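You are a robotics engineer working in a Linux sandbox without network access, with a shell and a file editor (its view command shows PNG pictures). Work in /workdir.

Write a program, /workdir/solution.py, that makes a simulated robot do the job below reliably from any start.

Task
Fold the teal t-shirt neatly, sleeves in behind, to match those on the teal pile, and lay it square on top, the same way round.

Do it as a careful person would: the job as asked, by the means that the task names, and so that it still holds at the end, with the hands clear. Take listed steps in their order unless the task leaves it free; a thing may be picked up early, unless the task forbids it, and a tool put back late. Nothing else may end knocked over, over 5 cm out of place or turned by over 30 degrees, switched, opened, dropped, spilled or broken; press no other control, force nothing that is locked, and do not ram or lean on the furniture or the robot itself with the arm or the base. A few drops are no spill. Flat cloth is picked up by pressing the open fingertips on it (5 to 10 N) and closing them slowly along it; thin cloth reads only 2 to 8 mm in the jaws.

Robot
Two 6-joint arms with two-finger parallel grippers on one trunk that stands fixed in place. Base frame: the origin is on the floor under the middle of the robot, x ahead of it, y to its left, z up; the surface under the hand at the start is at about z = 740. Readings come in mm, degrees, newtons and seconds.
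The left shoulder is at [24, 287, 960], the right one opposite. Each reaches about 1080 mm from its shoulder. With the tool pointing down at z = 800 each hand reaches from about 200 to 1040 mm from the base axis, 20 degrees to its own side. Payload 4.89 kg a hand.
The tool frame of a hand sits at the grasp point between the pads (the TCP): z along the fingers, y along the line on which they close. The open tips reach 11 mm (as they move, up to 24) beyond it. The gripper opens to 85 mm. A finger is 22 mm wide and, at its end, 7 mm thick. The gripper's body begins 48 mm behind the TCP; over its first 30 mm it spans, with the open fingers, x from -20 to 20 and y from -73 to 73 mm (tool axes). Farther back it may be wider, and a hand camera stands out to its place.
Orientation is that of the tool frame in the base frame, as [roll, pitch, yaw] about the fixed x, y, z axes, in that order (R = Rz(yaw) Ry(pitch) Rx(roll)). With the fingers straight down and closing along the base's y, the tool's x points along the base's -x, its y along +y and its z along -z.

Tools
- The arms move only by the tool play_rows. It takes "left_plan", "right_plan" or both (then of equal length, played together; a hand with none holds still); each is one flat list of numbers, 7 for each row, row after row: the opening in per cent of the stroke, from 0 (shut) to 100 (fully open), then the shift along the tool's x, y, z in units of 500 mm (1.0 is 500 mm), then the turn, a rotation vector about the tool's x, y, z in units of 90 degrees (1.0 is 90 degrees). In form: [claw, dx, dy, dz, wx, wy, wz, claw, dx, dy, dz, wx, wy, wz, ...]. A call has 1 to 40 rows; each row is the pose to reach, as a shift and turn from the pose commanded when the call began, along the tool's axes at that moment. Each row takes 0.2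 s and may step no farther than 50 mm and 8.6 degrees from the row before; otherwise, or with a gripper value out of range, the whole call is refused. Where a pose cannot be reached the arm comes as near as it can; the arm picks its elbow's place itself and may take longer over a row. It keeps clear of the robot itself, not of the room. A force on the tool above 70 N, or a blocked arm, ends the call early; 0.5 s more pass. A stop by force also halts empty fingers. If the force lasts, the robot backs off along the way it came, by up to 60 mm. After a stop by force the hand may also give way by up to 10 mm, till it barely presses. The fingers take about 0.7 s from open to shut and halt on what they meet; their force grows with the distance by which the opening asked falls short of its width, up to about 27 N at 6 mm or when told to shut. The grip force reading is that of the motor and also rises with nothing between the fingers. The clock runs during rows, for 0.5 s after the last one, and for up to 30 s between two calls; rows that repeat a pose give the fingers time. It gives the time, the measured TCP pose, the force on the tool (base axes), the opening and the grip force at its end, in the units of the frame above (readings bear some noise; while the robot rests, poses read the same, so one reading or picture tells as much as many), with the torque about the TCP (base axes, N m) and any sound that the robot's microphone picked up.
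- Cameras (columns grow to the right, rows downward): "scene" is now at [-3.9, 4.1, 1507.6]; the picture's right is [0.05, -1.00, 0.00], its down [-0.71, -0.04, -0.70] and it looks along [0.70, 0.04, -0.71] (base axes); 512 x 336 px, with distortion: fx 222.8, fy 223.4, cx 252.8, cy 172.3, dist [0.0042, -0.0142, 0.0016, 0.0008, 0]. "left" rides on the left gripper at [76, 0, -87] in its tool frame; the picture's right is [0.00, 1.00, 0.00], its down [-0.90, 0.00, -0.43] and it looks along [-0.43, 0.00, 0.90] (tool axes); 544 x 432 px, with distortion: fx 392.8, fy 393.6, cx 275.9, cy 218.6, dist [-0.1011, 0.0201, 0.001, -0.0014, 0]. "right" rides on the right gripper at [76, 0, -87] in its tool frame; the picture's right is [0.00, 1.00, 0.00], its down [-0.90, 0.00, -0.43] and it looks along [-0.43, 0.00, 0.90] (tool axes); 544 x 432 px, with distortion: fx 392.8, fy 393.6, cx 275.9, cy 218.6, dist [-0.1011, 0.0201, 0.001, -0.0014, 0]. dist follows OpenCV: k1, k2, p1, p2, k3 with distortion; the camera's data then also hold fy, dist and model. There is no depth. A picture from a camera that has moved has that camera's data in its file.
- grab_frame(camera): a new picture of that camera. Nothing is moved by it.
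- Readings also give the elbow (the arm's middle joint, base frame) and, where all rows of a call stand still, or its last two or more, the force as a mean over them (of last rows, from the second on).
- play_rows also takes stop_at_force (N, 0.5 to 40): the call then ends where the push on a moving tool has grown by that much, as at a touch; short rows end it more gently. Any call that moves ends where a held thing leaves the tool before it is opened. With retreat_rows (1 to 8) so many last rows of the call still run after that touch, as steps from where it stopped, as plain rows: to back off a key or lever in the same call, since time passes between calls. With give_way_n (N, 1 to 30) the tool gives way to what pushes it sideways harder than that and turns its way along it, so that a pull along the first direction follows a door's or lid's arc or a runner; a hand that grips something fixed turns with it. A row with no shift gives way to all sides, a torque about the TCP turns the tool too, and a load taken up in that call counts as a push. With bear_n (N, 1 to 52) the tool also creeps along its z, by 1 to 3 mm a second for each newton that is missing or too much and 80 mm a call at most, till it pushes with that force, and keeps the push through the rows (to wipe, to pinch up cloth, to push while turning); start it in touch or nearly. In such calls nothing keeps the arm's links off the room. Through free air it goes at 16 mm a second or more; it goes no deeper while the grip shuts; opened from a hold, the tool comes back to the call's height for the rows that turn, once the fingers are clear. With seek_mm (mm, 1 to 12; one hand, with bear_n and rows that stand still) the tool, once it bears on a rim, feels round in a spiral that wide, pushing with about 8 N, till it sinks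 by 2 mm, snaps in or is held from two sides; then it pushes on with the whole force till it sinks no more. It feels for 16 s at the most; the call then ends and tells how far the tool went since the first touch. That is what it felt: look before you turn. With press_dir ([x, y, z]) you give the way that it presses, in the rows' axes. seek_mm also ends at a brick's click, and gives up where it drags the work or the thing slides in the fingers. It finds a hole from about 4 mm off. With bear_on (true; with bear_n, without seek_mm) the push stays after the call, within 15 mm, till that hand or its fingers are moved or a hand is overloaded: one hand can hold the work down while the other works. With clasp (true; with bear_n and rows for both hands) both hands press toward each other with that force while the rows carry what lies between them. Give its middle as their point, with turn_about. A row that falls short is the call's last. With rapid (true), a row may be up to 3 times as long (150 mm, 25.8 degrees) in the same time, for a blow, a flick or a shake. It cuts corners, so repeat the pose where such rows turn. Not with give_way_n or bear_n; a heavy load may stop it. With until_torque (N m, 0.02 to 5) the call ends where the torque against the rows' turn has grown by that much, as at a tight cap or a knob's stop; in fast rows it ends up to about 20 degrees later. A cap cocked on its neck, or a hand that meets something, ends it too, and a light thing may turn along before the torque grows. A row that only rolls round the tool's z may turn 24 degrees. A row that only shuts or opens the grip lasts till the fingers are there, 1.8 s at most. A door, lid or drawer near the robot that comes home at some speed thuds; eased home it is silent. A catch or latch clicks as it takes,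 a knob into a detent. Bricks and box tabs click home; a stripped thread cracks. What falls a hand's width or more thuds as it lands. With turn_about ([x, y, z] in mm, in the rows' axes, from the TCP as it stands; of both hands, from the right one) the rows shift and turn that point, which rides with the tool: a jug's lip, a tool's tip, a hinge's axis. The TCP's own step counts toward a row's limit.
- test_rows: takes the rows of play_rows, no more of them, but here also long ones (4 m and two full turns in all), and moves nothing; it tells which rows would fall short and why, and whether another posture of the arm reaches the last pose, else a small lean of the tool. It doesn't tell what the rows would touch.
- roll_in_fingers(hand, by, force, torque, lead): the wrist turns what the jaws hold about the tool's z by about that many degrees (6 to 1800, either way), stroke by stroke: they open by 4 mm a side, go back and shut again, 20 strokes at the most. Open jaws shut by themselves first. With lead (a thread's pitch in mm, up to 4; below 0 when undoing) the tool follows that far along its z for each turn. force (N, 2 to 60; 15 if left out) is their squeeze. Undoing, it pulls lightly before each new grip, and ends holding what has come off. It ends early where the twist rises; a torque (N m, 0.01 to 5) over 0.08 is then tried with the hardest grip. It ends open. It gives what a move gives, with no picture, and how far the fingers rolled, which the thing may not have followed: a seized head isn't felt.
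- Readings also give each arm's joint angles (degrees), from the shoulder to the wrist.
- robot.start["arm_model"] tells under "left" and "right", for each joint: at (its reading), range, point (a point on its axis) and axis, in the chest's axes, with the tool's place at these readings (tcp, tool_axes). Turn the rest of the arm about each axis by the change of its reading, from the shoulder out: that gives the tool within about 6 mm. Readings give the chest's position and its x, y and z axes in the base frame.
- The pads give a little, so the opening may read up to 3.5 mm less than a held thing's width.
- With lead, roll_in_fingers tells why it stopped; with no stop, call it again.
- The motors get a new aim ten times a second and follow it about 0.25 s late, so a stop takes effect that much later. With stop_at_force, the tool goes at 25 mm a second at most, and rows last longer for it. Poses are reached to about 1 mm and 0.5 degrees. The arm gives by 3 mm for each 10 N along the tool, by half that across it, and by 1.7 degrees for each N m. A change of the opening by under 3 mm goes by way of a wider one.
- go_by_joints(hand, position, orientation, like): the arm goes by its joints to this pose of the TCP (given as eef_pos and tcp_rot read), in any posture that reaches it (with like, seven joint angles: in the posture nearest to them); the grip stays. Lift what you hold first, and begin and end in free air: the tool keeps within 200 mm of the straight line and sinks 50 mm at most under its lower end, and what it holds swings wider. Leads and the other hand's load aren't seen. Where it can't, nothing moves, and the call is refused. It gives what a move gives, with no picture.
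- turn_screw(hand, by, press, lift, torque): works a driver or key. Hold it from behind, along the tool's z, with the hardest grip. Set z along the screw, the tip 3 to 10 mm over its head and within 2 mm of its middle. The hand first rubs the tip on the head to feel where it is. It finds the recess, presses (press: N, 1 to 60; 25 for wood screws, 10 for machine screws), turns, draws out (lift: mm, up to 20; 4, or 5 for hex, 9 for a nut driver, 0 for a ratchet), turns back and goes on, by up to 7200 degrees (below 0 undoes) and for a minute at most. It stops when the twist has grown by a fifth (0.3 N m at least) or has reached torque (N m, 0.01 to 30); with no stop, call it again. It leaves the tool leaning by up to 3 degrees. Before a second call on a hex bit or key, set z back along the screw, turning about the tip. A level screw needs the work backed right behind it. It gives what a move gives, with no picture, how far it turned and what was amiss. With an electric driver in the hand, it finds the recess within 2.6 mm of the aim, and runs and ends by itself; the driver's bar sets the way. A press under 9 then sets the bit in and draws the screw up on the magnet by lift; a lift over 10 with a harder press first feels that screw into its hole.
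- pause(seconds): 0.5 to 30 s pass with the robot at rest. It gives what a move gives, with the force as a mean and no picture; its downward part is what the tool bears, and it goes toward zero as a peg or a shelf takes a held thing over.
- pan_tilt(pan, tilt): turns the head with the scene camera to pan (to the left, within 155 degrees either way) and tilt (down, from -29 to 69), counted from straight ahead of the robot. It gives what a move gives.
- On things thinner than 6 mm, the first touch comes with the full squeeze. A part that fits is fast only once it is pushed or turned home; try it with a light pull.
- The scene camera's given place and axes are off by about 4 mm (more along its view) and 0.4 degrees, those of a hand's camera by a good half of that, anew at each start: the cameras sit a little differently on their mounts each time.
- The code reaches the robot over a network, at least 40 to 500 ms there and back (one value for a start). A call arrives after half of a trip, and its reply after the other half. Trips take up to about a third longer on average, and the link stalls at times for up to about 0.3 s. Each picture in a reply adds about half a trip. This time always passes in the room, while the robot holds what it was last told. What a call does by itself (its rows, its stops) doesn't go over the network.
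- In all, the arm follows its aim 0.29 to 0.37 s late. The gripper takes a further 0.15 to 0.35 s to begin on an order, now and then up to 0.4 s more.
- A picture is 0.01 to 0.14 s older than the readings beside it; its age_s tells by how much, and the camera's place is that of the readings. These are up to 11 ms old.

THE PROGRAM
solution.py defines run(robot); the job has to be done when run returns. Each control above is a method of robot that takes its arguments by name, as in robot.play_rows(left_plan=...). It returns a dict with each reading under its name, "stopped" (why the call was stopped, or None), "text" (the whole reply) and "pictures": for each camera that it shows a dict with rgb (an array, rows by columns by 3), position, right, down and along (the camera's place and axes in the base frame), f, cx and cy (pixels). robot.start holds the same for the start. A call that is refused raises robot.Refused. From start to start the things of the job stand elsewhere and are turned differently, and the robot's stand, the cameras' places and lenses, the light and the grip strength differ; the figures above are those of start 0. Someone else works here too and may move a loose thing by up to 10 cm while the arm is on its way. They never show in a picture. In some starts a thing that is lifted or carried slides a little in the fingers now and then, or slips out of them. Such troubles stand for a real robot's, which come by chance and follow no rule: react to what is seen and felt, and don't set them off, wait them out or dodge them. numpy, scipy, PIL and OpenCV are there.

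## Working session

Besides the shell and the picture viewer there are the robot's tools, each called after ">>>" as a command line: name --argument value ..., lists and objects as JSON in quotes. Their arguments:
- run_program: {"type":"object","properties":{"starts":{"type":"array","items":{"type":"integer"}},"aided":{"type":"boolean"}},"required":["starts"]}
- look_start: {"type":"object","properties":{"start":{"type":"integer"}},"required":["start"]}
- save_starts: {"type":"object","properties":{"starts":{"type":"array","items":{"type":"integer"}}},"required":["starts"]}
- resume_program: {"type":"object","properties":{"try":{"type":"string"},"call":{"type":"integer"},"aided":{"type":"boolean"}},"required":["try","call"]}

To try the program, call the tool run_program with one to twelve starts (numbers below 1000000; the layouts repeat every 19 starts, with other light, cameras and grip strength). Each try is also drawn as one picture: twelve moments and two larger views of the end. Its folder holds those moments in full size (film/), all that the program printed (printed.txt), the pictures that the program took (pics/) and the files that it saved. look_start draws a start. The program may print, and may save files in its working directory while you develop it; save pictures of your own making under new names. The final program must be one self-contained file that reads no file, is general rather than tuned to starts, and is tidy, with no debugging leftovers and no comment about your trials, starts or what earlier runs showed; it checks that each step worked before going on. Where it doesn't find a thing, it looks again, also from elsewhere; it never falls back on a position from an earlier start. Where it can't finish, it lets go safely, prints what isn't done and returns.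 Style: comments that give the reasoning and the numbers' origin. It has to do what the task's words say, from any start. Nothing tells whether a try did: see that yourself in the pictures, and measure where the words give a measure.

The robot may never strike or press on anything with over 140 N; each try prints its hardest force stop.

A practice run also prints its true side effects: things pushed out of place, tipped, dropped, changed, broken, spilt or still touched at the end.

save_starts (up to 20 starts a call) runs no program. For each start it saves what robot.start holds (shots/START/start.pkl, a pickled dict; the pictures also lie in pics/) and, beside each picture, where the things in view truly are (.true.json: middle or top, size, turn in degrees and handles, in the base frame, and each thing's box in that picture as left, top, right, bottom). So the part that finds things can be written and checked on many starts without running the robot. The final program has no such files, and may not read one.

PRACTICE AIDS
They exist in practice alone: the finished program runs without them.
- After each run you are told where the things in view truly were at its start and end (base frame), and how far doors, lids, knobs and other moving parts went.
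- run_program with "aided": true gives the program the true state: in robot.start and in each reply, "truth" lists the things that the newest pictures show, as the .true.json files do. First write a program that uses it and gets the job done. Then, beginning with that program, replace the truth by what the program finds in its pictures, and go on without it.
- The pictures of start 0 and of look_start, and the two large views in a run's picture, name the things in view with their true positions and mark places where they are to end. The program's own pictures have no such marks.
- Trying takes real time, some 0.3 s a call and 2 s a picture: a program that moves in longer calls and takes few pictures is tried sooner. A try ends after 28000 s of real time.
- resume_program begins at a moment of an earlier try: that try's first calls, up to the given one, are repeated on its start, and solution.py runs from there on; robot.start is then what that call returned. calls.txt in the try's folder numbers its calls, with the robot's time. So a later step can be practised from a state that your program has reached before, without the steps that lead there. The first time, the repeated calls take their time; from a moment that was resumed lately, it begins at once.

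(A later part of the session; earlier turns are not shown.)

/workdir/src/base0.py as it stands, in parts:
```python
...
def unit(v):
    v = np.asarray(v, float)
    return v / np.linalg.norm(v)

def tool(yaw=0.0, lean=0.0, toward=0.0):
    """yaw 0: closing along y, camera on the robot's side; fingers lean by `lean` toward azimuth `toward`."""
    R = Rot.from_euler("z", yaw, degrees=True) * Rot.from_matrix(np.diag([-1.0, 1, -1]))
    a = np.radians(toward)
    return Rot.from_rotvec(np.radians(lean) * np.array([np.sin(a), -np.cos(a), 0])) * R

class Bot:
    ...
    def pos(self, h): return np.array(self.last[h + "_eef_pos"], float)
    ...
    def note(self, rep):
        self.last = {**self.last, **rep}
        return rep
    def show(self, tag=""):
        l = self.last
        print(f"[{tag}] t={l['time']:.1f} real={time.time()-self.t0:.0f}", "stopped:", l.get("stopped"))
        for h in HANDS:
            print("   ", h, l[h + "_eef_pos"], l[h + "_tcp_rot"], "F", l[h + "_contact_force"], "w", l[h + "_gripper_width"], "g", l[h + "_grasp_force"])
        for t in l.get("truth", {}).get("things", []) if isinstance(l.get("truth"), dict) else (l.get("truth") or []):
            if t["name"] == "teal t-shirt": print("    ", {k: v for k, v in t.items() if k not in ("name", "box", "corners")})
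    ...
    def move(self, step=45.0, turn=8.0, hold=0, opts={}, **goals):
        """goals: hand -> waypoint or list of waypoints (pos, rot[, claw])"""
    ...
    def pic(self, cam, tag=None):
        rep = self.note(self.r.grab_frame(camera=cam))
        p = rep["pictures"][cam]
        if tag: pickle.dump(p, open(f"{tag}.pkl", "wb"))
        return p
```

>>> run_program --starts '[0]' --aided true

```text
start 0: the program ran to its end; ended at 26 s after 14 calls; force stops 0; side effects: shop tee is still touched; picture: runs/003_start0/film.png
truly, at the start (base frame, mm): teal t-shirt middle [858.0, -53.0, 761.0], its own corners (two of the hem, then the upper outer ends) [[750.0, -203.0, 742.0], [793.0, -244.0, 742.0], [943.0, -48.0, 786.0], [806.0, -109.0, 767.0]], the middle of its top edge [834.0, 120.0, 767.0], 24% lying open; folded teal t-shirt middle [861.0, -474.0, 769.0], turned -93.0 degrees; folded teal t-shirt middle [878.0, -487.0, 749.0], turned -96.0 degrees
truly, at the end (base frame, mm): teal t-shirt middle [800.0, 90.0, 1239.0], its own corners (two of the hem, then the upper outer ends) [[801.0, 159.0, 895.0], [841.0, 49.0, 932.0], [771.0, 26.0, 1225.0], [751.0, 66.0, 1185.0]], the middle of its top edge [788.0, 69.0, 1475.0], 7% lying open
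09.0, 767.0]], 'lies_open': 0.24, 'neck': [834.0, 120.0, 767.0]}
[d] t=11.8 real=13 stopped: None
    left [649.4, 448.7, 1200.5] [179.7, 0.0, -180.0] F [-0.8, -0.1, 0.2] w 85.0 g 0.1
    right [597.7, -498.5, 1199.9] [-179.9, 0.1, 179.9] F [0.3, 0.0, 0.3] w 85.3 g 0.1
     {'centre': [858.0, -53.0, 761.0], 'top_z': 817.0, 'own_corners': [[750.0, -203.0, 742.0], [793.0, -244.0, 742.0], [943.0, -48.0, 786.0], [806.0, -109.0, 767.0]], 'lies_open': 0.24, 'neck': [834.0, 120.0, 767.0]}
STOP stopped in row 7 (left hand): the force on the tool changed by as much as was asked; the commanded pose now lies on the row's line, as far along as the tool got
[down] t=18.4 real=38 stopped: stopped in row 7 (left hand): the force on the tool changed by as much as was asked; the commanded pose now lies on the row's line, as far along as the tool got
    left [836.1, 150.9, 770.0] [180.0, -0.3, -90.0] F [-0.5, -0.2, 4.0] w 51.5 g 0.5
    right [597.9, -498.3, 1199.6] [-179.9, 0.1, 179.9] F [0.4, 0.0, -0.4] w 85.3 g 0.0
     {'centre': [858.0, -53.0, 760.0], 'top_z': 817.0, 'own_corners': [[750.0, -203.0, 742.0], [793.0, -244.0, 742.0], [942.0, -48.0, 787.0], [806.0, -108.0, 767.0]], 'lies_open': 0.24, 'neck': [834.0, 120.0, 760.0]}
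[shut] t=21.5 real=79 stopped: None
    left [836.2, 150.9, 774.0] [-179.5, -0.2, -90.3] F [0.5, -1.2, 9.4] w 7.4 g 21.5
    right [597.7, -498.4, 1199.7] [-179.9, 0.1, 179.9] F [0.7, 0.5, -0.3] w 85.3 g 0.1
     {'centre': [859.0, -51.0, 760.0], 'top_z': 817.0, 'own_corners': [[750.0, -203.0, 742.0], [793.0, -244.0, 742.0], [942.0, -45.0, 787.0], [802.0, -105.0, 768.0]], 'lies_open': 0.23, 'neck': [841.0, 120.0, 755.0]}
[up] t=25.6 real=123 stopped: None
    left [757.4, 98.7, 1495.3] [-120.6, 0.2, -89.9] F [0.3, 0.8, -0.9] w 5.7 g 17.6
    right [598.1, -498.3, 1199.5] [-179.9, 0.1, 179.9] F [0.8, -0.1, -0.9] w 85.3 g 0.1
     {'centre': [800.0, 84.0, 1239.0], 'top_z': 1498.0, 'own_corners': [[808.0, 125.0, 893.0], [841.0, 41.0, 933.0], [773.0, 17.0, 1225.0], [753.0, 56.0, 1186.0]], 'lies_open': 0.07, 'neck': [788.0, 69.0, 1475.0]}
[e] t=25.6 real=126 stopped: None
    left [757.4, 98.7, 1495.3] [-120.6, 0.2, -89.9] F [0.3, 0.8, -0.9] w 5.7 g 17.6
    right [598.1, -498.3, 1199.5] [-179.9, 0.1, 179.9] F [0.8, -0.1, -0.9] w 85.3 g 0.1
     {'centre': [800.0, 87.0, 1240.0], 'top_z': 1499.0, 'own_corners': [[805.0, 143.0, 894.0], [840.0, 41.0, 934.0], [773.0, 26.0, 1225.0], [752.0, 61.0, 1186.0]], 'lies_open': 0.07, 'neck': [788.0, 69.0, 1476.0]}
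```

```bash
cd /workdir; ls -R runs/003_start0 | head -80; cat runs/003_start0/calls.txt | cut -c1-200; head -c 5000 runs/003_start0/printed.txt
```

```text
runs/003_start0:
calls.txt
film
film.png
l1.pkl
l2.pkl
pics
printed.txt
r1.pkl
r2.pkl
s1.pkl
s2.pkl
solution.py

runs/003_start0/film:
00_0s.png
01_6s.png
02_6s.png
03_12s.png
04_12s.png
05_12s.png
06_18s.png
07_18s.png
08_26s.png
09_26s.png
10_26s.png
11_26s.png

runs/003_start0/pics:
000_left.json
000_left.png
000_right.json
000_right.png
000_scene.json
000_scene.png
002_left.json
002_left.png
003_right.json
003_right.png
006_left.json
006_left.png
007_right.json
007_right.png
011_scene.json
011_scene.png
018_scene.json
018_scene.png
1 2.3 s play_rows
2 2.5 s grab_frame
3 2.7 s grab_frame
4 6.3 s play_rows
5 6.5 s grab_frame
6 6.7 s grab_frame
7 10.6 s play_rows
8 11.8 s pan_tilt
9 11.9 s grab_frame
10 15.1 s play_rows
11 18.4 s play_rows
12 21.5 s play_rows
13 25.6 s play_rows
14 25.8 s grab_frame
/workdir/runs/003_start0 ['.link', 'solution.py', 'printed.txt', 'pics'] ['src', 'shots', 'solution.py', 'w', 'pics', 'start0', 'runs']
[{'name': 'teal t-shirt', 'centre': [858.0, -53.0, 761.0], 'corners': [[866.0, 184.0, 752.0], [816.0, 191.0, 760.0], [788.0, -263.0, 758.0], [931.0, -272.0, 742.0]], 'top_z': 817.0, 'own_corners': [[750.0, -203.0, 742.0], [793.0, -244.0, 742.0], [943.0, -48.0, 786.0], [806.0, -109.0, 767.0]], 'lies_open': 0.24, 'neck': [834.0, 120.0, 767.0]}, {'name': 'folded teal t-shirt', 'centre': [861.0, -474.0, 769.0], 'size': [286.0, 372.0, 20.0], 'yaw': -93.0, 'tilt': 0, 'foot_top_z': [760.0, 779.0]}, {'name': 'folded teal t-shirt', 'centre': [878.0, -487.0, 749.0], 'size': [286.0, 372.0, 20.0], 'yaw': -96.0, 'tilt': 0, 'foot_top_z': [736.0, 762.0]}]
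dict_keys(['stopped', 'text', 'time', 'left_eef_pos', 'left_tcp_rot', 'left_contact_force', 'left_wrist_torque', 'left_gripper_width', 'left_grasp_force', 'left_joint angles', 'left_elbow', 'right_eef_pos', 'right_tcp_rot', 'right_contact_force', 'right_wrist_torque', 'right_gripper_width', 'right_grasp_force', 'right_joint angles', 'right_elbow', "left joints allow a turn about the tool's z of", "right joints allow a turn about the tool's z of", 'chest position', 'chest axes', 'head pan, tilt', 'truth', 'pictures'])
time: 2.3
left_eef_pos: [649.6, 99.9, 1199.9]
left_tcp_rot: [-179.8, -15.0, 180.0]
left_contact_force: [-0.9, 0.1, 0.3]
left_wrist_torque: [-0.01, -0.05, 0.0]
left_gripper_width: 85.0
left_grasp_force: 0.0
left_joint angles: [15.4, 37.7, 0.0, 27.8, 51.1, 85.8, 15.0]
left_elbow: [307.9, 345.9, 1297.9]
right_eef_pos: [700.1, -477.6, 1150.9]
right_tcp_rot: [180.0, -15.1, -179.9]
right_contact_force: [-0.3, 0.4, 0.2]
right_wrist_torque: [-0.03, -0.03, -0.02]
right_gripper_width: 85.3
right_grasp_force: 0.0
right_joint angles: [-15.6, 30.0, 0.0, 47.9, 63.4, 94.1, -15.2]
right_elbow: [267.5, -470.3, 1329.8]
left joints allow a turn about the tool's z of: [190.0, -160.0]
right joints allow a turn about the tool's z of: [190.0, -160.0]
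chest position: [0.0, 0.0, 959.9]
chest axes: [[1.0, -0.0001, 0.0002], [0.0001, 1.0, 0.0], [-0.0002, 0.0, 1.0]]
head pan, tilt: [2.9, 45.3]
dict_keys([])
[a] t=2.3 real=2 stopped: None
    left [649.6, 99.9, 1199.9] [-179.8, -15.0, 180.0] F [-0.9, 0.1, 0.3] w 85.0 g 0.0
    right [700.1, -477.6, 1150.9] [180.0, -15.1, -179.9] F [-0.3, 0.4, 0.2] w 85.3 g 0.0
     {'centre': [858.0, -53.0, 761.0], 'top_z': 817.0, 'own_corners': [[750.0, -203.0, 742.0], [793.0, -244.0, 742.0], [943.0, -48.0, 786.0], [806.0, -109.0, 767.0]], 'lies_open': 0.24, 'neck': [834.0, 120.0, 767.0]}
[b] t=2.3 real=3 stopped: None
    left [649.6, 99.9, 1199.9] [-179.8, -15.0, 180.0] F [-0.9, 0.1, 0.3] w 85.0 g 0.0
    right [700.1, -477.6, 1150.9] [180.0, -15.1, -179.9] F [-0.3, 0.4, 0.2] w 85.3 g 0.0
     {'centre': [858.0, -53.0, 761.0], 'top_z': 817.0, 'own_corners': [[750.0, -203.0, 742.0], [793.0, -244.0, 742.0], [943.0, -48.0, 786.0], [806.0, -109.0, 767.0]], 'lies_open': 0.24, 'neck': [834.0, 120.0, 767.0]}
[c] t=6.3 real=8 stopped: None
    left [649.4, 448.6, 1200.6] [179.7, 0.0, -180.0] F [0.6, 0.2, -0.4] w 85.0 g 0.0
    right [751.8, -102.3, 998.7] [-179.9, -15.1, -179.9] F [-0.4, -0.2, 0.3] w 85.3 g 0.1
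     {'centre': [858.0, -53.0, 761.0], 'top_z': 817.0, 'own_corners': [[750.0, -203.0, 742.0], [793.0, -244.0, 742.0], [943.0, -48.0, 786.0], [806.0, -109.0, 767.0]], 'lies_open': 0.24, 'neck': [834.0, 120.0, 767.0]}
[d] t=11.8 real=13 stopped: None
    left [649.4, 448.7, 1200.5] [179.7, 0.0, -180.0] F [-0.8, -0.1, 0.2] w 85.0 g 0.1
    right [597.7, -498.5, 1199.9] [-179.9, 0.1, 179.9] F [0.3, 0.0, 0.3] w 85.3 g 0.1
     {'centre': [858.0, -53.0, 761.0], 'top_z': 817.0, 'own_corners': [[750.0, -203.0, 742.0], [793.0, -244.0, 742.0], [943.0, -48.0, 786.0], [806.0, -109.0, 767.0]], 'lies_open': 0.24, 'neck': [834.0, 120.0, 767.0]}
STOP stopped in row 7 (left hand): the force on the tool changed by as much as was asked; the commanded pose now lies on the row's line, as far along as the tool got
[down] t=18.4 real=38 stopped: stopped in row 7 (left hand): the force on the tool changed by as much as was asked; the commanded pose now lies on the row's line, as far along as the tool got
    left [836.1, 150.9, 770.0] [180.0, -0.3, -90.0] F [-0.5, -0.2, 4.0] w 51.5 g 0.5
    right [597.9, -498.3, 1199.6] [-179.9, 0.1, 179.9] F [0.4, 0.0, -0.4] w 85.3 g 0.0
     {'centre': [858.0, -53.0, 760.0], 'top_z': 817.0, 'own_corners': [[750.0, -203.0, 742.0], [793.0, -244.0, 742.0], [942.0, -48.0, 787.0], [806.0, -108.0, 767.0]], 'lies_open': 0.24, 'neck': [834.0, 120.0, 760.0]}
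[shut] t=21.5 real=79 stopped: None
    left [836.2, 150.9, 774.0] [-179.5, -0.2, -90.3] F [0.5, -1.2, 9.4] w 7.4 g 21.5
    right [597.7, -498.4, 1199.7] [-179.9, 0.1, 179.9] F [0.7, 0.5, -0.3] w 85.3 g 0.1
     {'centre': [859.0, -51.0, 760.0], 'top_z': 817.0, 'own_corners': [[750.0, -203.0, 742.0], [793.0, -244.0, 742.0], [942.0, -45.0, 787.0], [802.0, -105
```

View /workdir/runs/003_start0/film.png

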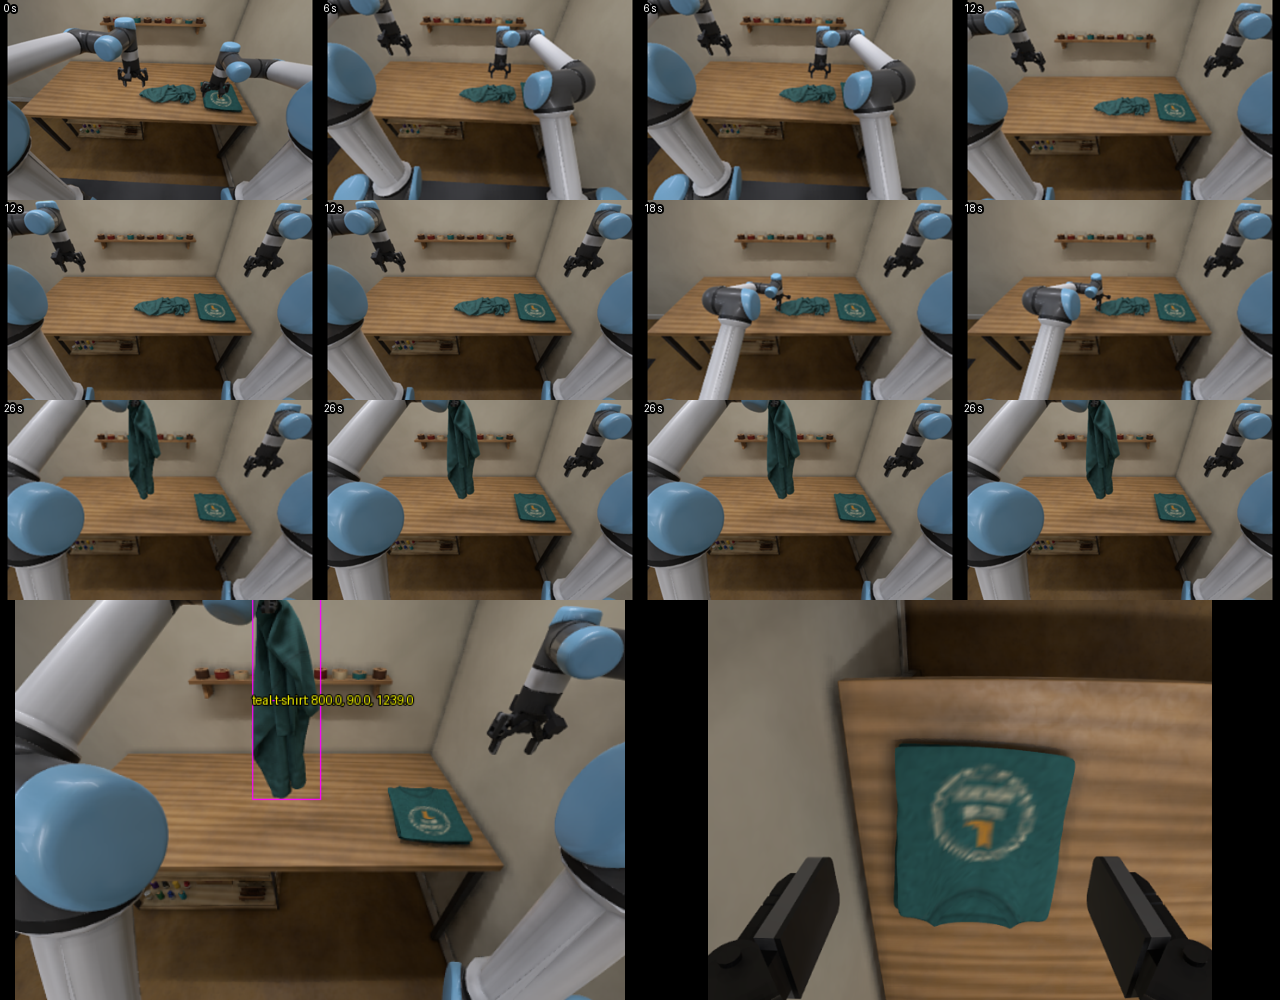

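```bash
cd /workdir; cat > src/geo.py <<'EOF'
import numpy as np, cv2, pickle, json
def project(p, P):
    d = np.asarray(P, float) - p["position"]
    z = d @ p["along"]
    x, y = d @ p["right"] / z, d @ p["down"] / z
    k1, k2, p1, p2, k3 = p["dist"]
    r2 = x * x + y * y
    s = 1 + r2 * (k1 + r2 * (k2 + r2 * k3))
    u = p["cx"] + p["f"] * (x * s + 2 * p1 * x * y + p2 * (r2 + 2 * x * x))
    v = p["cy"] + p["fy"] * (y * s + p1 * (r2 + 2 * y * y) + 2 * p2 * x * y)
    bad = (z <= 1) | (r2 > 2.5)
    return np.where(bad, -1e4, u), np.where(bad, -1e4, v)
def top(p, z=742, xr=(400, 1500), yr=(-900, 1200), res=2.0):
    X, Y = np.meshgrid(np.arange(xr[1], xr[0], -res), np.arange(yr[1], yr[0], -res), indexing="ij")
    u, v = project(p, np.stack([X, Y, X * 0 + z], -1))
    return cv2.remap(np.ascontiguousarray(p["rgb"]), u.astype("f4"), v.astype("f4"), cv2.INTER_CUBIC)
def grid(im, xr, yr, res, step=100):
    im = im.copy(); o = im.copy()
    for x in range(int(np.ceil(xr[0] / step)) * step, int(xr[1]), step):
        r = int((xr[1] - x) / res); cv2.line(o, (0, r), (im.shape[1], r), (255, 255, 255), 1); cv2.putText(im, str(x), (0, r), 0, .4, (255, 255, 0), 1)
    for y in range(int(np.ceil(yr[0] / step)) * step, int(yr[1]), step):
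        c = int((yr[1] - y) / res); cv2.line(o, (c, 0), (c, im.shape[0]), (255, 255, 255), 1); cv2.putText(im, str(y), (c, 10), 0, .4, (255, 255, 0), 1)
    return cv2.addWeighted(im, .8, o, .2, 0)
def save(name, im): cv2.imwrite(name, np.ascontiguousarray(im[:, :, ::-1]))
def load(png):
    p = json.load(open(png[:-4] + ".json"))
    p = {k: (np.array(v) if isinstance(v, list) else v) for k, v in p.items()}
    p["rgb"] = cv2.imread(png)[:, :, ::-1].copy()
    return p
EOF
python3 -c "
import sys; sys.path.insert(0,'src')
from geo import *
d='runs/003_start0/'
L=lambda n: pickle.load(open(d+n+'.pkl','rb'))
xr,yr=(400,1600),(-900,1300)
a=grid(top(L('s1'),740,xr,yr,2),xr,yr,2)
b=np.hstack([L('r1')['rgb'],L('r2')['rgb']])
b=np.pad(b,((0,0),(0,a.shape[1]-b.shape[1]),(0,0)))
save('w/a.png',np.vstack([a,b]))
"
```

```text
(no output)
```

View /workdir/w/a.png

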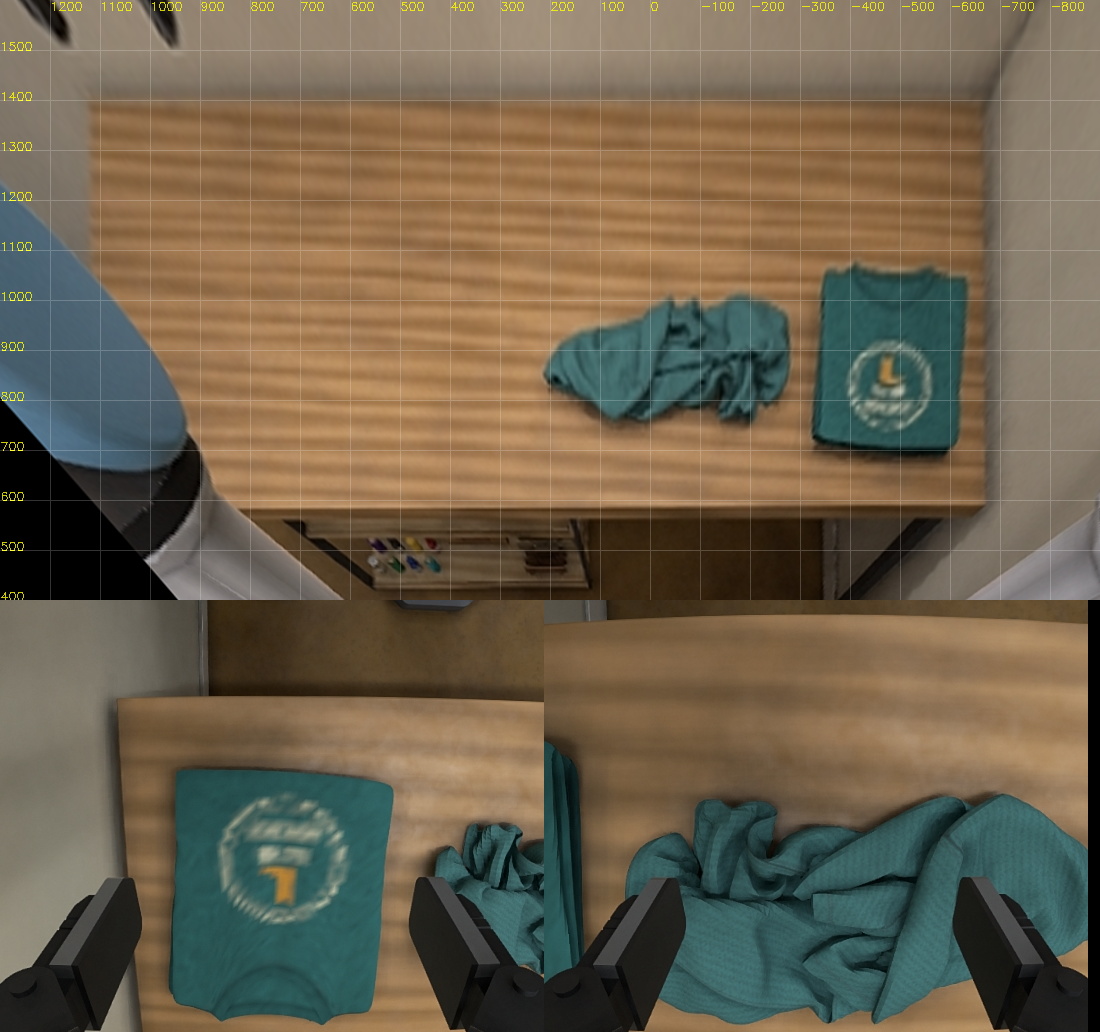

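```bash
cd /workdir; cat > src/e2.py <<'EOF'
def shirt(b):
    return [t for t in b.last["truth"] if t["name"] == "teal t-shirt"][0]
def aim(cam_at, target, up=(0,0,1)):
    """tool pose that puts the hand camera at cam_at looking at target, picture-up = up"""
    a = unit(np.array(target, float) - cam_at); r = unit(np.cross(a, up)); d = np.cross(a, r)
    C = np.array([[0, 1, 0], [-0.902, 0, -0.432], [-0.432, 0, 0.902]]).T
    R = Rot.from_matrix(np.array([r, d, a]).T @ C.T)
    return np.array(cam_at, float) - R.apply([76, 0, -87]), R
def run(robot):
    b = Bot(robot)
    k = int(os.getcwd().split("start")[-1])
    print("wall", time.time())
    s = shirt(b); c = np.array(s["centre"]); n = np.array(s["neck"])
    d = unit((n - c) * [1, 1, 0]); g = n + d * 30
    yaw = np.degrees(np.arctan2(d[1], d[0]))
    b.note(robot.pan_tilt(pan=0, tilt=35))
    b.move(left=([g[0], g[1], 830], tool(yaw, 0), 60), right=([450, -400, 1100], tool(0)))
    b.move(left=([g[0], g[1], 770], None, 60))
    b.move(left=(None, None, 0)); b.show("shut")
    b.move(left=([760, 0, 1450], tool(90, 60, -20)), hold=3); b.show("up")
    b.pic("scene", "s1")
    if k % 2:
        b.move(left=[([800, 0, 1400], tool(90, 45, -20)), ([800, 550, 790], tool(90, 0))]); 
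    else:
        b.move(left=[([1000, 100, 1380], tool(90, 60, -20)), ([1000, 100, 1250], tool(90, 60, -20)), ([620, 100, 790], tool(90, 0))]); 
    b.move(left=(None, None, 60)); b.show("laid")
    b.move(left=[(b.pos("left") + [0, 0, 100], None), ([700, 250, 1200], tool(0, -15), 100)], right=[(None, None), ([450, -400, 1100], tool(0))])
    b.pic("left", "l1"); b.pic("scene", "s2"); b.show("end")
    print("wall", time.time())
EOF
cat src/base0.py src/e2.py > solution.py
```

```text
(no output)
```

>>> run_program --starts '[1,4,6,7]' --aided true

```text
start 1: the program ran to its end; ended at 23 s after 11 calls; force stops 0; side effects: none; picture: runs/004_start1/film.png
truly, at the start (base frame, mm): teal t-shirt middle [810.0, -39.0, 761.0], its own corners (two of the hem, then the upper outer ends) [[691.0, -181.0, 742.0], [732.0, -225.0, 742.0], [895.0, -40.0, 786.0], [755.0, -91.0, 767.0]], the middle of its top edge [799.0, 135.0, 767.0], 24% lying open; folded teal t-shirt middle [862.0, -488.0, 769.0], turned -88.0 degrees; folded teal t-shirt middle [880.0, -494.0, 749.0], turned -91.0 degrees
truly, at the end (base frame, mm): teal t-shirt middle [817.0, 330.0, 760.0], its own corners (two of the hem, then the upper outer ends) [[829.0, 38.0, 742.0], [823.0, 23.0, 742.0], [769.0, 291.0, 742.0], [779.0, 340.0, 741.0]], the middle of its top edge [817.0, 522.0, 760.0], 23% lying open
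wall 1797949385.6495965
[shut] t=7.9 real=64 stopped: None
    left [795.5, 164.7, 774.3] [-179.9, 0.0, -86.6] F [-2.5, 0.0, 9.2] w 6.7 g 21.6
    right [448.9, -399.3, 1100.7] [-180.0, 0.0, 180.0] F [0.6, 0.0, -0.3] w 85.1 g 0.0
     {'centre': [810.0, -38.0, 760.0], 'top_z': 817.0, 'own_corners': [[691.0, -181.0, 742.0], [732.0, -225.0, 742.0], [893.0, -38.0, 787.0], [751.0, -88.0, 767.0]], 'lies_open': 0.23, 'neck': [800.0, 133.0, 753.0]}
[up] t=12.4 real=148 stopped: None
    left [762.2, 0.8, 1445.4] [-121.7, -17.2, -99.5] F [0.0, -0.1, -1.9] w 3.7 g 31.6
    right [449.3, -399.3, 1100.6] [-180.0, 0.0, 180.0] F [-0.4, -0.2, -0.5] w 85.1 g 0.1
     {'centre': [795.0, -7.0, 1175.0], 'top_z': 1449.0, 'own_corners': [[779.0, 48.0, 830.0], [812.0, -43.0, 874.0], [736.0, -48.0, 1182.0], [778.0, 75.0, 1086.0]], 'lies_open': 0.07, 'neck': [794.0, -30.0, 1414.0]}
[laid] t=19.1 real=236 stopped: None
    left [801.0, 549.2, 788.9] [180.0, -0.2, -89.8] F [0.2, 0.7, 0.0] w 51.4 g 0.0
    right [449.2, -399.2, 1100.6] [-180.0, 0.0, 180.0] F [-0.3, 0.0, -0.3] w 85.1 g 0.0
     {'centre': [816.0, 330.0, 760.0], 'top_z': 806.0, 'own_corners': [[829.0, 38.0, 742.0], [823.0, 23.0, 742.0], [769.0, 291.0, 742.0], [779.0, 340.0, 741.0]], 'lies_open': 0.23, 'neck': [816.0, 522.0, 759.0]}
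[end] t=22.8 real=250 stopped: None
    left [697.2, 251.7, 1198.9] [-180.0, -14.9, 179.9] F [-0.5, -0.4, -1.1] w 85.3 g 0.0
    right [450.8, -401.0, 1099.4] [-180.0, 0.0, 180.0] F [0.6, -1.0, 0.2] w 85.1 g 0.1
     {'centre': [817.0, 330.0, 760.0], 'top_z': 806.0, 'own_corners': [[829.0, 38.0, 742.0], [823.0, 23.0, 742.0], [769.0, 291.0, 742.0], [779.0, 340.0, 741.0]], 'lies_open': 0.23, 'neck': [817.0, 522.0, 760.0]}
wall 1797949635.6840792

start 4: the program ran to its end; ended at 23 s after 11 calls; force stops 0; side effects: none; picture: runs/004_start4/film.png
truly, at the start (base frame, mm): teal t-shirt middle [797.0, -16.0, 761.0], its own corners (two of the hem, then the upper outer ends) [[712.0, -180.0, 742.0], [761.0, -215.0, 742.0], [881.0, 1.0, 786.0], [755.0, -79.0, 767.0]], the middle of its top edge [749.0, 151.0, 767.0], 24% lying open
truly, at the end (base frame, mm): teal t-shirt middle [933.0, 59.0, 772.0], its own corners (two of the hem, then the upper outer ends) [[991.0, 91.0, 741.0], [981.0, 26.0, 742.0], [879.0, 48.0, 748.0], [947.0, 134.0, 741.0]], the middle of its top edge [846.0, 57.0, 778.0], 16% lying open
wall 1797949384.9813116
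[shut] t=12.5 real=124 stopped: None
    left [741.4, 178.4, 774.6] [-179.8, -0.3, -74.1] F [-1.0, 0.6, 9.7] w 7.6 g 16.5
    right [449.3, -399.8, 1100.0] [-180.0, 0.0, 180.0] F [-0.2, 0.2, 0.3] w 85.3 g 0.1
     {'centre': [797.0, -15.0, 760.0], 'top_z': 817.0, 'own_corners': [[712.0, -180.0, 742.0], [761.0, -215.0, 742.0], [879.0, 3.0, 787.0], [749.0, -76.0, 768.0]], 'lies_open': 0.23, 'neck': [749.0, 154.0, 752.0]}
[up] t=17.1 real=198 stopped: None
    left [763.7, -2.0, 1444.8] [-121.9, -16.9, -99.5] F [-0.3, -0.5, -1.1] w 3.1 g 43.8
    right [449.6, -399.7, 1099.9] [-180.0, 0.0, 180.0] F [-0.1, -0.3, -0.2] w 85.3 g 0.0
     {'centre': [790.0, -8.0, 1166.0], 'top_z': 1447.0, 'own_corners': [[789.0, 43.0, 824.0], [796.0, -40.0, 870.0], [734.0, -19.0, 1174.0], [755.0, 55.0, 1073.0]], 'lies_open': 0.07, 'neck': [802.0, -6.0, 1375.0]}
[laid] t=21.0 real=243 stopped: None
    left [932.8, 72.5, 1397.8] [-121.4, -17.5, -99.5] F [-0.4, 0.0, 0.7] w 50.7 g 0.1
    right [449.6, -399.7, 1099.9] [-180.0, 0.0, 180.0] F [-0.4, -0.1, -0.1] w 85.3 g 0.0
     {'centre': [933.0, 59.0, 772.0], 'top_z': 849.0, 'own_corners': [[991.0, 91.0, 741.0], [981.0, 26.0, 742.0], [879.0, 48.0, 748.0], [947.0, 134.0, 741.0]], 'lies_open': 0.16, 'neck': [846.0, 57.0, 778.0]}
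[end] t=22.0 real=253 stopped: None
    left [931.6, 72.5, 1399.3] [-121.4, -17.5, -99.5] F [-0.2, -0.1, 0.1] w 50.7 g 0.1
    right [449.5, -399.7, 1099.9] [-180.0, 0.0, 180.0] F [-0.7, -0.2, 0.1] w 85.3 g 0.0
     {'centre': [933.0, 59.0, 772.0], 'top_z': 849.0, 'own_corners': [[991.0, 91.0, 741.0], [981.0, 26.0, 742.0], [879.0, 48.0, 748.0], [947.0, 134.0, 741.0]], 'lies_open': 0.16, 'neck': [846.0, 57.0, 778.0]}
wall 1797949637.8345654

start 6: the program ran to its end; ended at 26 s after 11 calls; force stops 0; side effects: none; picture: runs/004_start6/film.png
truly, at the start (base frame, mm): teal t-shirt middle [831.0, -27.0, 761.0], its own corners (two of the hem, then the upper outer ends) [[738.0, -186.0, 742.0], [785.0, -223.0, 742.0], [915.0, -13.0, 786.0], [785.0, -87.0, 767.0]], the middle of its top edge [791.0, 143.0, 767.0], 24% lying open; folded teal t-shirt middle [819.0, -488.0, 769.0], turned -89.0 degrees
truly, at the end (base frame, mm): teal t-shirt middle [908.0, 56.0, 768.0], its own corners (two of the hem, then the upper outer ends) [[971.0, 103.0, 741.0], [1007.0, 12.0, 742.0], [867.0, 63.0, 749.0], [969.0, 145.0, 741.0]], the middle of its top edge [774.0, 53.0, 772.0], 19% lying open
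wall 1797949385.161243
[shut] t=12.9 real=128 stopped: None
    left [784.6, 172.5, 775.2] [-179.8, -0.2, -77.0] F [-2.0, -0.9, 8.1] w 5.8 g 23.9
    right [449.4, -400.3, 1100.0] [180.0, 0.0, -180.0] F [0.4, 0.5, -0.8] w 85.3 g 0.1
     {'centre': [831.0, -25.0, 760.0], 'top_z': 817.0, 'own_corners': [[738.0, -186.0, 742.0], [785.0, -223.0, 742.0], [913.0, -11.0, 787.0], [781.0, -85.0, 767.0]], 'lies_open': 0.23, 'neck': [794.0, 143.0, 754.0]}
[up] t=17.9 real=203 stopped: None
    left [762.7, -2.2, 1443.6] [-121.9, -17.1, -99.3] F [1.2, -0.6, -0.6] w 3.6 g 43.9
    right [449.7, -400.2, 1099.9] [180.0, 0.0, -180.0] F [-0.5, -0.1, 0.6] w 85.3 g 0.0
     {'centre': [791.0, -11.0, 1173.0], 'top_z': 1447.0, 'own_corners': [[777.0, 29.0, 832.0], [795.0, -57.0, 876.0], [743.0, -26.0, 1170.0], [788.0, 70.0, 1084.0]], 'lies_open': 0.07, 'neck': [795.0, -30.0, 1396.0]}
[laid] t=23.0 real=252 stopped: None
    left [931.3, 70.0, 1398.4] [-121.4, -17.3, -99.9] F [0.1, -0.7, 0.1] w 50.7 g 0.0
    right [449.6, -400.2, 1099.9] [180.0, 0.0, -180.0] F [-1.1, -0.7, -0.9] w 85.3 g 0.1
     {'centre': [908.0, 56.0, 768.0], 'top_z': 837.0, 'own_corners': [[971.0, 103.0, 741.0], [1007.0, 12.0, 742.0], [867.0, 63.0, 749.0], [969.0, 145.0, 741.0]], 'lies_open': 0.19, 'neck': [774.0, 53.0, 773.0]}
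[end] t=24.2 real=260 stopped: None
    left [929.9, 70.1, 1400.5] [-121.4, -17.3, -99.9] F [-1.2, 0.1, 0.9] w 50.7 g 0.2
    right [449.6, -400.2, 1099.9] [180.0, 0.0, -180.0] F [-0.1, -0.5, 0.4] w 85.3 g 0.0
     {'centre': [908.0, 56.0, 768.0], 'top_z': 837.0, 'own_corners': [[971.0, 103.0, 741.0], [1007.0, 12.0, 742.0], [867.0, 63.0, 749.0], [969.0, 145.0, 741.0]], 'lies_open': 0.19, 'neck': [774.0, 53.0, 772.0]}
wall 1797949645.558929

start 7: the program ran to its end; ended at 26 s after 11 calls; force stops 0; side effects: none; picture: runs/004_start7/film.png
truly, at the start (base frame, mm): teal t-shirt middle [792.0, -7.0, 761.0], its own corners (two of the hem, then the upper outer ends) [[641.0, -113.0, 742.0], [669.0, -167.0, 742.0], [875.0, -30.0, 786.0], [726.0, -43.0, 767.0]], the middle of its top edge [826.0, 164.0, 767.0], 24% lying open; folded teal t-shirt middle [824.0, -484.0, 769.0], turned -88.0 degrees; folded teal t-shirt middle [842.0, -489.0, 749.0], turned -90.0 degrees
truly, at the end (base frame, mm): teal t-shirt middle [817.0, 326.0, 761.0], its own corners (two of the hem, then the upper outer ends) [[800.0, 71.0, 741.0], [856.0, 12.0, 742.0], [764.0, 279.0, 753.0], [782.0, 318.0, 741.0]], the middle of its top edge [803.0, 519.0, 765.0], 23% lying open
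wall 1797949385.3142867
[shut] t=8.3 real=61 stopped: None
    left [830.6, 192.2, 774.4] [179.8, 0.1, -101.4] F [-1.9, 0.0, 8.1] w 7.0 g 17.1
    right [449.6, -399.1, 1100.3] [-180.0, 0.0, 180.0] F [0.1, -0.1, -0.7] w 85.3 g 0.1
     {'centre': [793.0, -6.0, 760.0], 'top_z': 817.0, 'own_corners': [[641.0, -113.0, 742.0], [669.0, -167.0, 742.0], [874.0, -29.0, 787.0], [723.0, -39.0, 768.0]], 'lies_open': 0.23, 'neck': [829.0, 162.0, 753.0]}
[up] t=13.0 real=135 stopped: None
    left [759.4, 3.5, 1448.5] [-121.4, -17.5, -99.5] F [-0.3, 0.2, -1.0] w 3.9 g 22.2
    right [449.8, -398.8, 1100.0] [-180.0, 0.0, 180.0] F [0.3, -0.6, -0.3] w 85.3 g 0.0
     {'centre': [789.0, 6.0, 1165.0], 'top_z': 1447.0, 'own_corners': [[791.0, 63.0, 827.0], [813.0, -38.0, 855.0], [737.0, -5.0, 1157.0], [743.0, 59.0, 1090.0]], 'lies_open': 0.07, 'neck': [792.0, -13.0, 1386.0]}
[laid] t=20.8 real=233 stopped: None
    left [803.9, 549.8, 787.3] [-179.8, 0.1, -90.0] F [-0.7, -0.2, -0.3] w 51.5 g 0.1
    right [449.8, -399.1, 1100.0] [-180.0, 0.0, 180.0] F [-0.5, 0.4, 0.6] w 85.3 g 0.2
     {'centre': [816.0, 326.0, 761.0], 'top_z': 808.0, 'own_corners': [[800.0, 71.0, 741.0], [856.0, 12.0, 742.0], [763.0, 279.0, 753.0], [782.0, 318.0, 741.0]], 'lies_open': 0.23, 'neck': [802.0, 519.0, 764.0]}
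[end] t=24.7 real=247 stopped: None
    left [698.0, 249.8, 1201.0] [179.9, -15.1, 179.9] F [0.3, 0.1, -0.2] w 85.2 g 0.0
    right [450.4, -401.1, 1099.9] [-180.0, 0.0, 180.0] F [0.9, 0.7, 0.1] w 85.3 g 0.1
     {'centre': [817.0, 326.0, 761.0], 'top_z': 808.0, 'own_corners': [[800.0, 71.0, 741.0], [856.0, 12.0, 742.0], [764.0, 279.0, 753.0], [782.0, 318.0, 741.0]], 'lies_open': 0.23, 'neck': [803.0, 519.0, 765.0]}
wall 1797949632.5141432
```

```bash
cd /workdir; grep -H wall runs/00[4-7]*/printed.txt; grep -H real runs/00[4-7]*/printed.txt
```

```text
runs/004_start1/printed.txt:wall 1797949385.6495965
runs/004_start1/printed.txt:wall 1797949635.6840792
runs/004_start4/printed.txt:wall 1797949384.9813116
runs/004_start4/printed.txt:wall 1797949637.8345654
runs/004_start6/printed.txt:wall 1797949385.161243
runs/004_start6/printed.txt:wall 1797949645.558929
runs/004_start7/printed.txt:wall 1797949385.3142867
runs/004_start7/printed.txt:wall 1797949632.5141432
runs/004_start1/printed.txt:[shut] t=7.9 real=64 stopped: None
runs/004_start1/printed.txt:[up] t=12.4 real=148 stopped: None
runs/004_start1/printed.txt:[laid] t=19.1 real=236 stopped: None
runs/004_start1/printed.txt:[end] t=22.8 real=250 stopped: None
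runs/004_start4/printed.txt:[shut] t=12.5 real=124 stopped: None
runs/004_start4/printed.txt:[up] t=17.1 real=198 stopped: None
runs/004_start4/printed.txt:[laid] t=21.0 real=243 stopped: None
runs/004_start4/printed.txt:[end] t=22.0 real=253 stopped: None
runs/004_start6/printed.txt:[shut] t=12.9 real=128 stopped: None
runs/004_start6/printed.txt:[up] t=17.9 real=203 stopped: None
runs/004_start6/printed.txt:[laid] t=23.0 real=252 stopped: None
runs/004_start6/printed.txt:[end] t=24.2 real=260 stopped: None
runs/004_start7/printed.txt:[shut] t=8.3 real=61 stopped: None
runs/004_start7/printed.txt:[up] t=13.0 real=135 stopped: None
runs/004_start7/printed.txt:[laid] t=20.8 real=233 stopped: None
runs/004_start7/printed.txt:[end] t=24.7 real=247 stopped: None
```

```bash
cd /workdir; grep -H STOP runs/004*/printed.txt; cat runs/004_start4/calls.txt; python3 -c "
import sys; sys.path.insert(0,'src')
from geo import *
L=lambda d,n: pickle.load(open('runs/004_start%d/'%d+n+'.pkl','rb'))
a=np.hstack([cv2.resize(L(d,'s1')['rgb'][:220,170:340],None,fx=1.6,fy=1.6,interpolation=cv2.INTER_CUBIC) for d in (1,4,6,7)])
b=np.hstack([L(1,'l1')['rgb'],L(7,'l1')['rgb']])
save('w/a.png',np.vstack([a,b]))
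"
```

```text
1 1.2 s pan_tilt
2 5.5 s play_rows
3 6.7 s play_rows
4 12.5 s play_rows
5 17.1 s play_rows
6 17.2 s grab_frame
7 19.3 s play_rows
8 21.0 s play_rows
9 22.0 s play_rows
10 22.2 s grab_frame
11 22.4 s grab_frame
```

View /workdir/w/a.png

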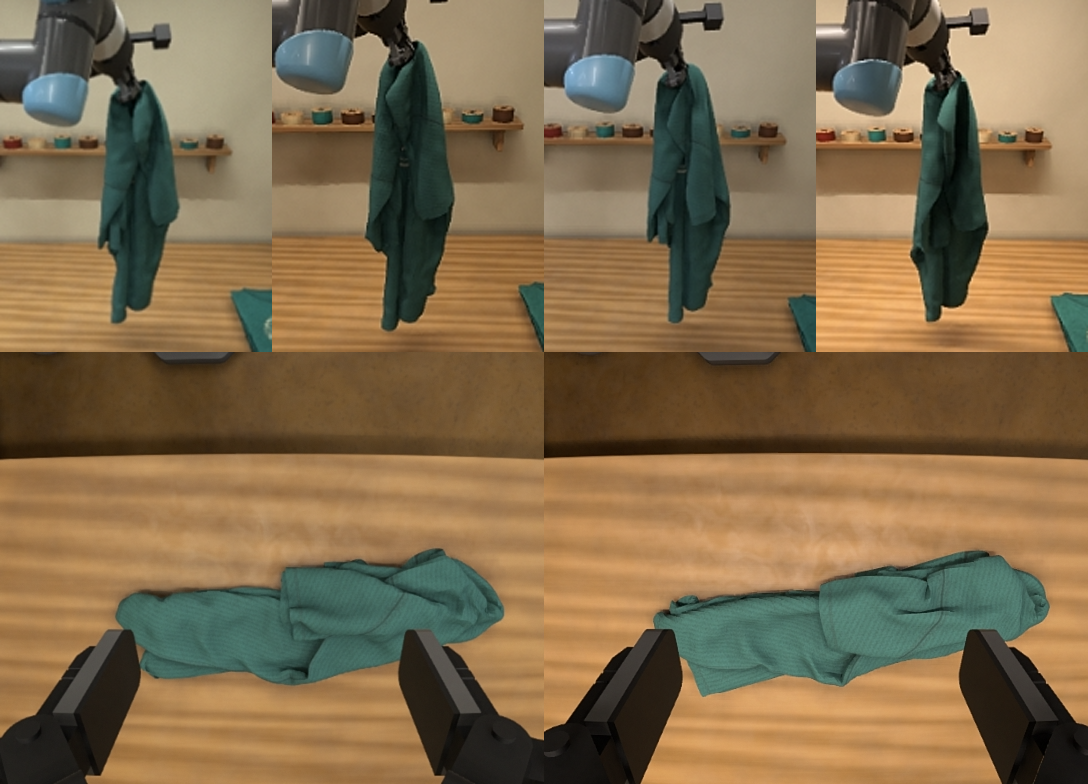

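```bash
cd /workdir; cat runs/004_start1/calls.txt | head -5; cat > w/k.py <<'EOF'
import sys; sys.path.insert(0,'src')
from geo import *
from base0 import *
def joints(hand,p,R):
    s = 1 if hand=="right" else -1     # mirror left on to right
    M=np.array([1,s,1.])
    p=np.array(p)*M; ax=R.as_matrix()*M[:,None]
    z=ax[:,2]; x=ax[:,0]
    W=p-242*z-np.array([60,-420,960])
    pan=np.arctan2(W[1],W[0])-np.arcsin(134.5/np.hypot(W[0],W[1]))
    n=np.array([-np.sin(pan),np.cos(pan),0]); f=np.array([np.cos(pan),np.sin(pan),0])
    a5=unit(np.cross(z,n))
    w1=W-100*a5-134.5*n
    d=np.linalg.norm(w1)
    el=np.arccos(np.clip((d*d-425**2-392**2)/(2*425*392),-1,1))
    sh=np.arctan2(w1@f,w1[2])-np.arctan2(392*np.sin(el),425+392*np.cos(el))
    q5=np.arctan2(a5[2],a5@f)+sh+el
    q6=np.arccos(z@n)
    q7=np.arctan2(-x@np.cross(a5,z),-x@a5)
    return np.degrees([pan,sh,el,q5,q6,q7]).round(1),round(d)
print(joints('left',[649.6, 99.9, 1199.9],Rot.from_euler('xyz',[-179.8, -15.0, 180.0],degrees=True)),[15.4, 37.7, 0.0, 27.8, 51.1, 85.8, 15.0])
print(joints('right',[700.1, -477.6, 1150.9],Rot.from_euler('xyz',[180.0, -15.1, -179.9],degrees=True)),[-15.6, 30.0, 0.0, 47.9, 63.4, 94.1, -15.2])
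print(joints('left',[1000,100,1380],tool(90,60,-20)), joints('left',[932.8, 72.5, 1397.8],tool(90,60,-20)))
for i in range(19):
    s=pickle.load(open(f'shots/{i}/start.pkl','rb'))
    print(i,s['left_eef_pos'],s['left_tcp_rot'],s['right_eef_pos'],s['right_tcp_rot'],joints('right',s['right_eef_pos'],Rot.from_euler('xyz',s['right_tcp_rot'],degrees=True))[0]-np.delete(s['right_joint angles'],2),s['arm_model']['right']['point'][0],round(s['pictures']['scene']['f']),round(s['pictures']['left']['f']))
ims=[]
xr,yr=(450,1500),(-950,400)
for i in range(19):
    s=pickle.load(open(f'shots/{i}/start.pkl','rb'))
    im=grid(top(s['pictures']['scene'],740,xr,yr,4.5),xr,yr,4.5,200); cv2.putText(im,str(i),(40,40),0,.7,(255,0,0),2); ims.append(im)
ims.append(ims[0]*0)
save('w/a.png',np.vstack([np.hstack(ims[r*5:r*5+5]) for r in range(4)]))
EOF
python3 w/k.py
```

```text
1 1.2 s pan_tilt
2 4.3 s play_rows
3 5.4 s play_rows
4 7.9 s play_rows
5 12.4 s play_rows
(array([ 15.4,  37.7,  27.8,  51.1,  85.9, -14.9]), 793) [15.4, 37.7, 0.0, 27.8, 51.1, 85.8, 15.0]
(array([-15.7,  30. ,  48. ,  63.4,  94.1,  15.2]), 746) [-15.6, 30.0, 0.0, 47.9, 63.4, 94.1, -15.2]
(array([   8.6,   57.8,    0. ,  117.3,   80.1, -104.2]), 853) (array([  11.6,   54.7,    0. ,  114.4,   82.7, -105.8]), 817)
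0 [539.7, 152.5, 1089.3] [180.0, 0.0, 180.0] [580.6, -285.4, 992.8] [-180.0, 0.0, -180.0] [-0.1  0.   0.   0.   0.  -0.1] [60.0, -420.0, 0.0] 223 393
1 [514.4, 222.4, 1046.9] [180.0, 0.0, -180.0] [569.9, -338.2, 1014.8] [-180.0, 0.0, 180.0] [-0.1  0.   0.   0.   0.  11.9] [60.0, -420.0, 0.0] 221 393
2 [554.5, 81.0, 1096.3] [180.0, 0.0, 180.0] [642.3, -464.9, 1009.1] [180.0, 0.0, 179.9] [ 0.   0.   0.   0.   0.  35.2] [60.0, -420.0, 0.0] 236 393
3 [546.7, 123.6, 1095.9] [180.0, 0.0, -180.0] [613.7, -384.6, 1000.6] [180.0, 0.0, -180.0] [-0.1  0.   0.1  0.   0.  20.7] [60.0, -420.0, 0.0] 236 393
4 [540.0, 150.6, 1066.7] [-180.0, 0.0, 180.0] [511.0, -230.6, 1053.1] [-180.0, 0.0, 180.0] [ -0.1   0.    0.   -0.1   0.  -13.7] [60.0, -420.0, 0.0] 262 393
5 [525.3, 195.4, 1088.2] [180.0, 0.0, -180.0] [643.2, -326.2, 996.6] [-180.0, 0.0, -180.0] [0. 0. 0. 0. 0. 8.] [60.0, -420.0, 0.0] 227 393
6 [535.9, 163.7, 1096.2] [-180.0, 0.0, 180.0] [552.6, -319.9, 1080.7] [180.0, 0.0, -180.0] [ 0.  -0.1  0.  -0.1  0.   8. ] [60.0, -420.0, 0.0] 236 393
7 [578.9, 183.0, 1046.9] [180.0, 0.0, 180.0] [607.0, -306.6, 1075.3] [-180.0, 0.0, 180.0] [0.  0.  0.  0.  0.  4.4] [60.0, -420.0, 0.0] 227 393
8 [531.2, 179.2, 1050.1] [180.0, 0.0, 180.0] [708.5, -343.7, 1017.4] [-179.8, 0.1, 180.0] [ 0.   0.   0.1  0.1  0.  10.2] [60.0, -420.0, 0.0] 246 393
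9 [583.9, 190.1, 1072.4] [-180.0, 0.0, 180.0] [544.8, -359.8, 994.7] [-180.0, 0.0, 180.0] [ 0.   0.   0.   0.   0.  17.8] [60.0, -420.0, 0.0] 217 393
10 [674.8, 269.7, 1055.2] [-180.0, 0.0, -180.0] [600.2, -394.3, 1078.0] [-179.9, 0.0, 180.0] [ 0.   0.   0.  -0.1  0.  23.2] [60.0, -420.0, 0.0] 221 393
11 [566.3, 187.8, 993.8] [180.0, 0.0, 180.0] [667.1, -366.2, 1000.9] [-179.9, 0.1, -180.0] [ 0.  -0.1  0.1  0.   0.  15.2] [60.0, -420.0, 0.0] 268 393
12 [557.4, 60.3, 1064.6] [180.0, 0.0, 180.0] [595.9, -511.7, 1038.8] [180.0, 0.0, 180.0] [ 0.  0.  0.  0.  0. 48.] [60.0, -420.0, 0.0] 262 393
13 [599.9, 130.4, 1041.6] [-180.0, 0.0, 180.0] [543.7, -249.6, 1013.3] [180.0, 0.0, 180.0] [-0.1  0.   0.   0.   0.  -8.5] [60.0, -420.0, 0.0] 250 393
14 [551.0, 102.8, 1027.7] [-180.0, 0.0, 180.0] [607.2, -512.4, 1031.2] [180.0, 0.0, 180.0] [ 0.   0.   0.   0.   0.  47.1] [60.0, -420.0, 0.0] 267 393
15 [534.9, 168.0, 1040.4] [180.0, 0.0, -180.0] [513.3, -332.0, 1059.7] [-180.0, 0.0, 180.0] [ 0.   0.   0.   0.   0.  11.8] [60.0, -420.0, 0.0] 219 393
16 [592.1, 137.8, 1067.7] [-180.0, 0.0, -180.0] [688.9, -337.3, 998.3] [-180.0, 0.0, 180.0] [-0.1 -0.1  0.   0.   0.   9.5] [60.0, -420.0, 0.0] 231 393
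17 [554.3, 82.8, 1054.9] [180.0, 0.0, -180.0] [611.1, -368.8, 1071.6] [-179.8, 0.1, 180.0] [ 0.  -0.1  0.   0.1  0.1 17.4] [60.0, -420.0, 0.0] 216 393
18 [541.9, 143.3, 1026.1] [180.0, 0.0, 180.0] [657.2, -348.2, 1001.0] [-180.0, 0.0, -180.0] [-0.1  0.   0.1  0.1  0.  12.1] [60.0, -420.0, 0.0] 242 393
```

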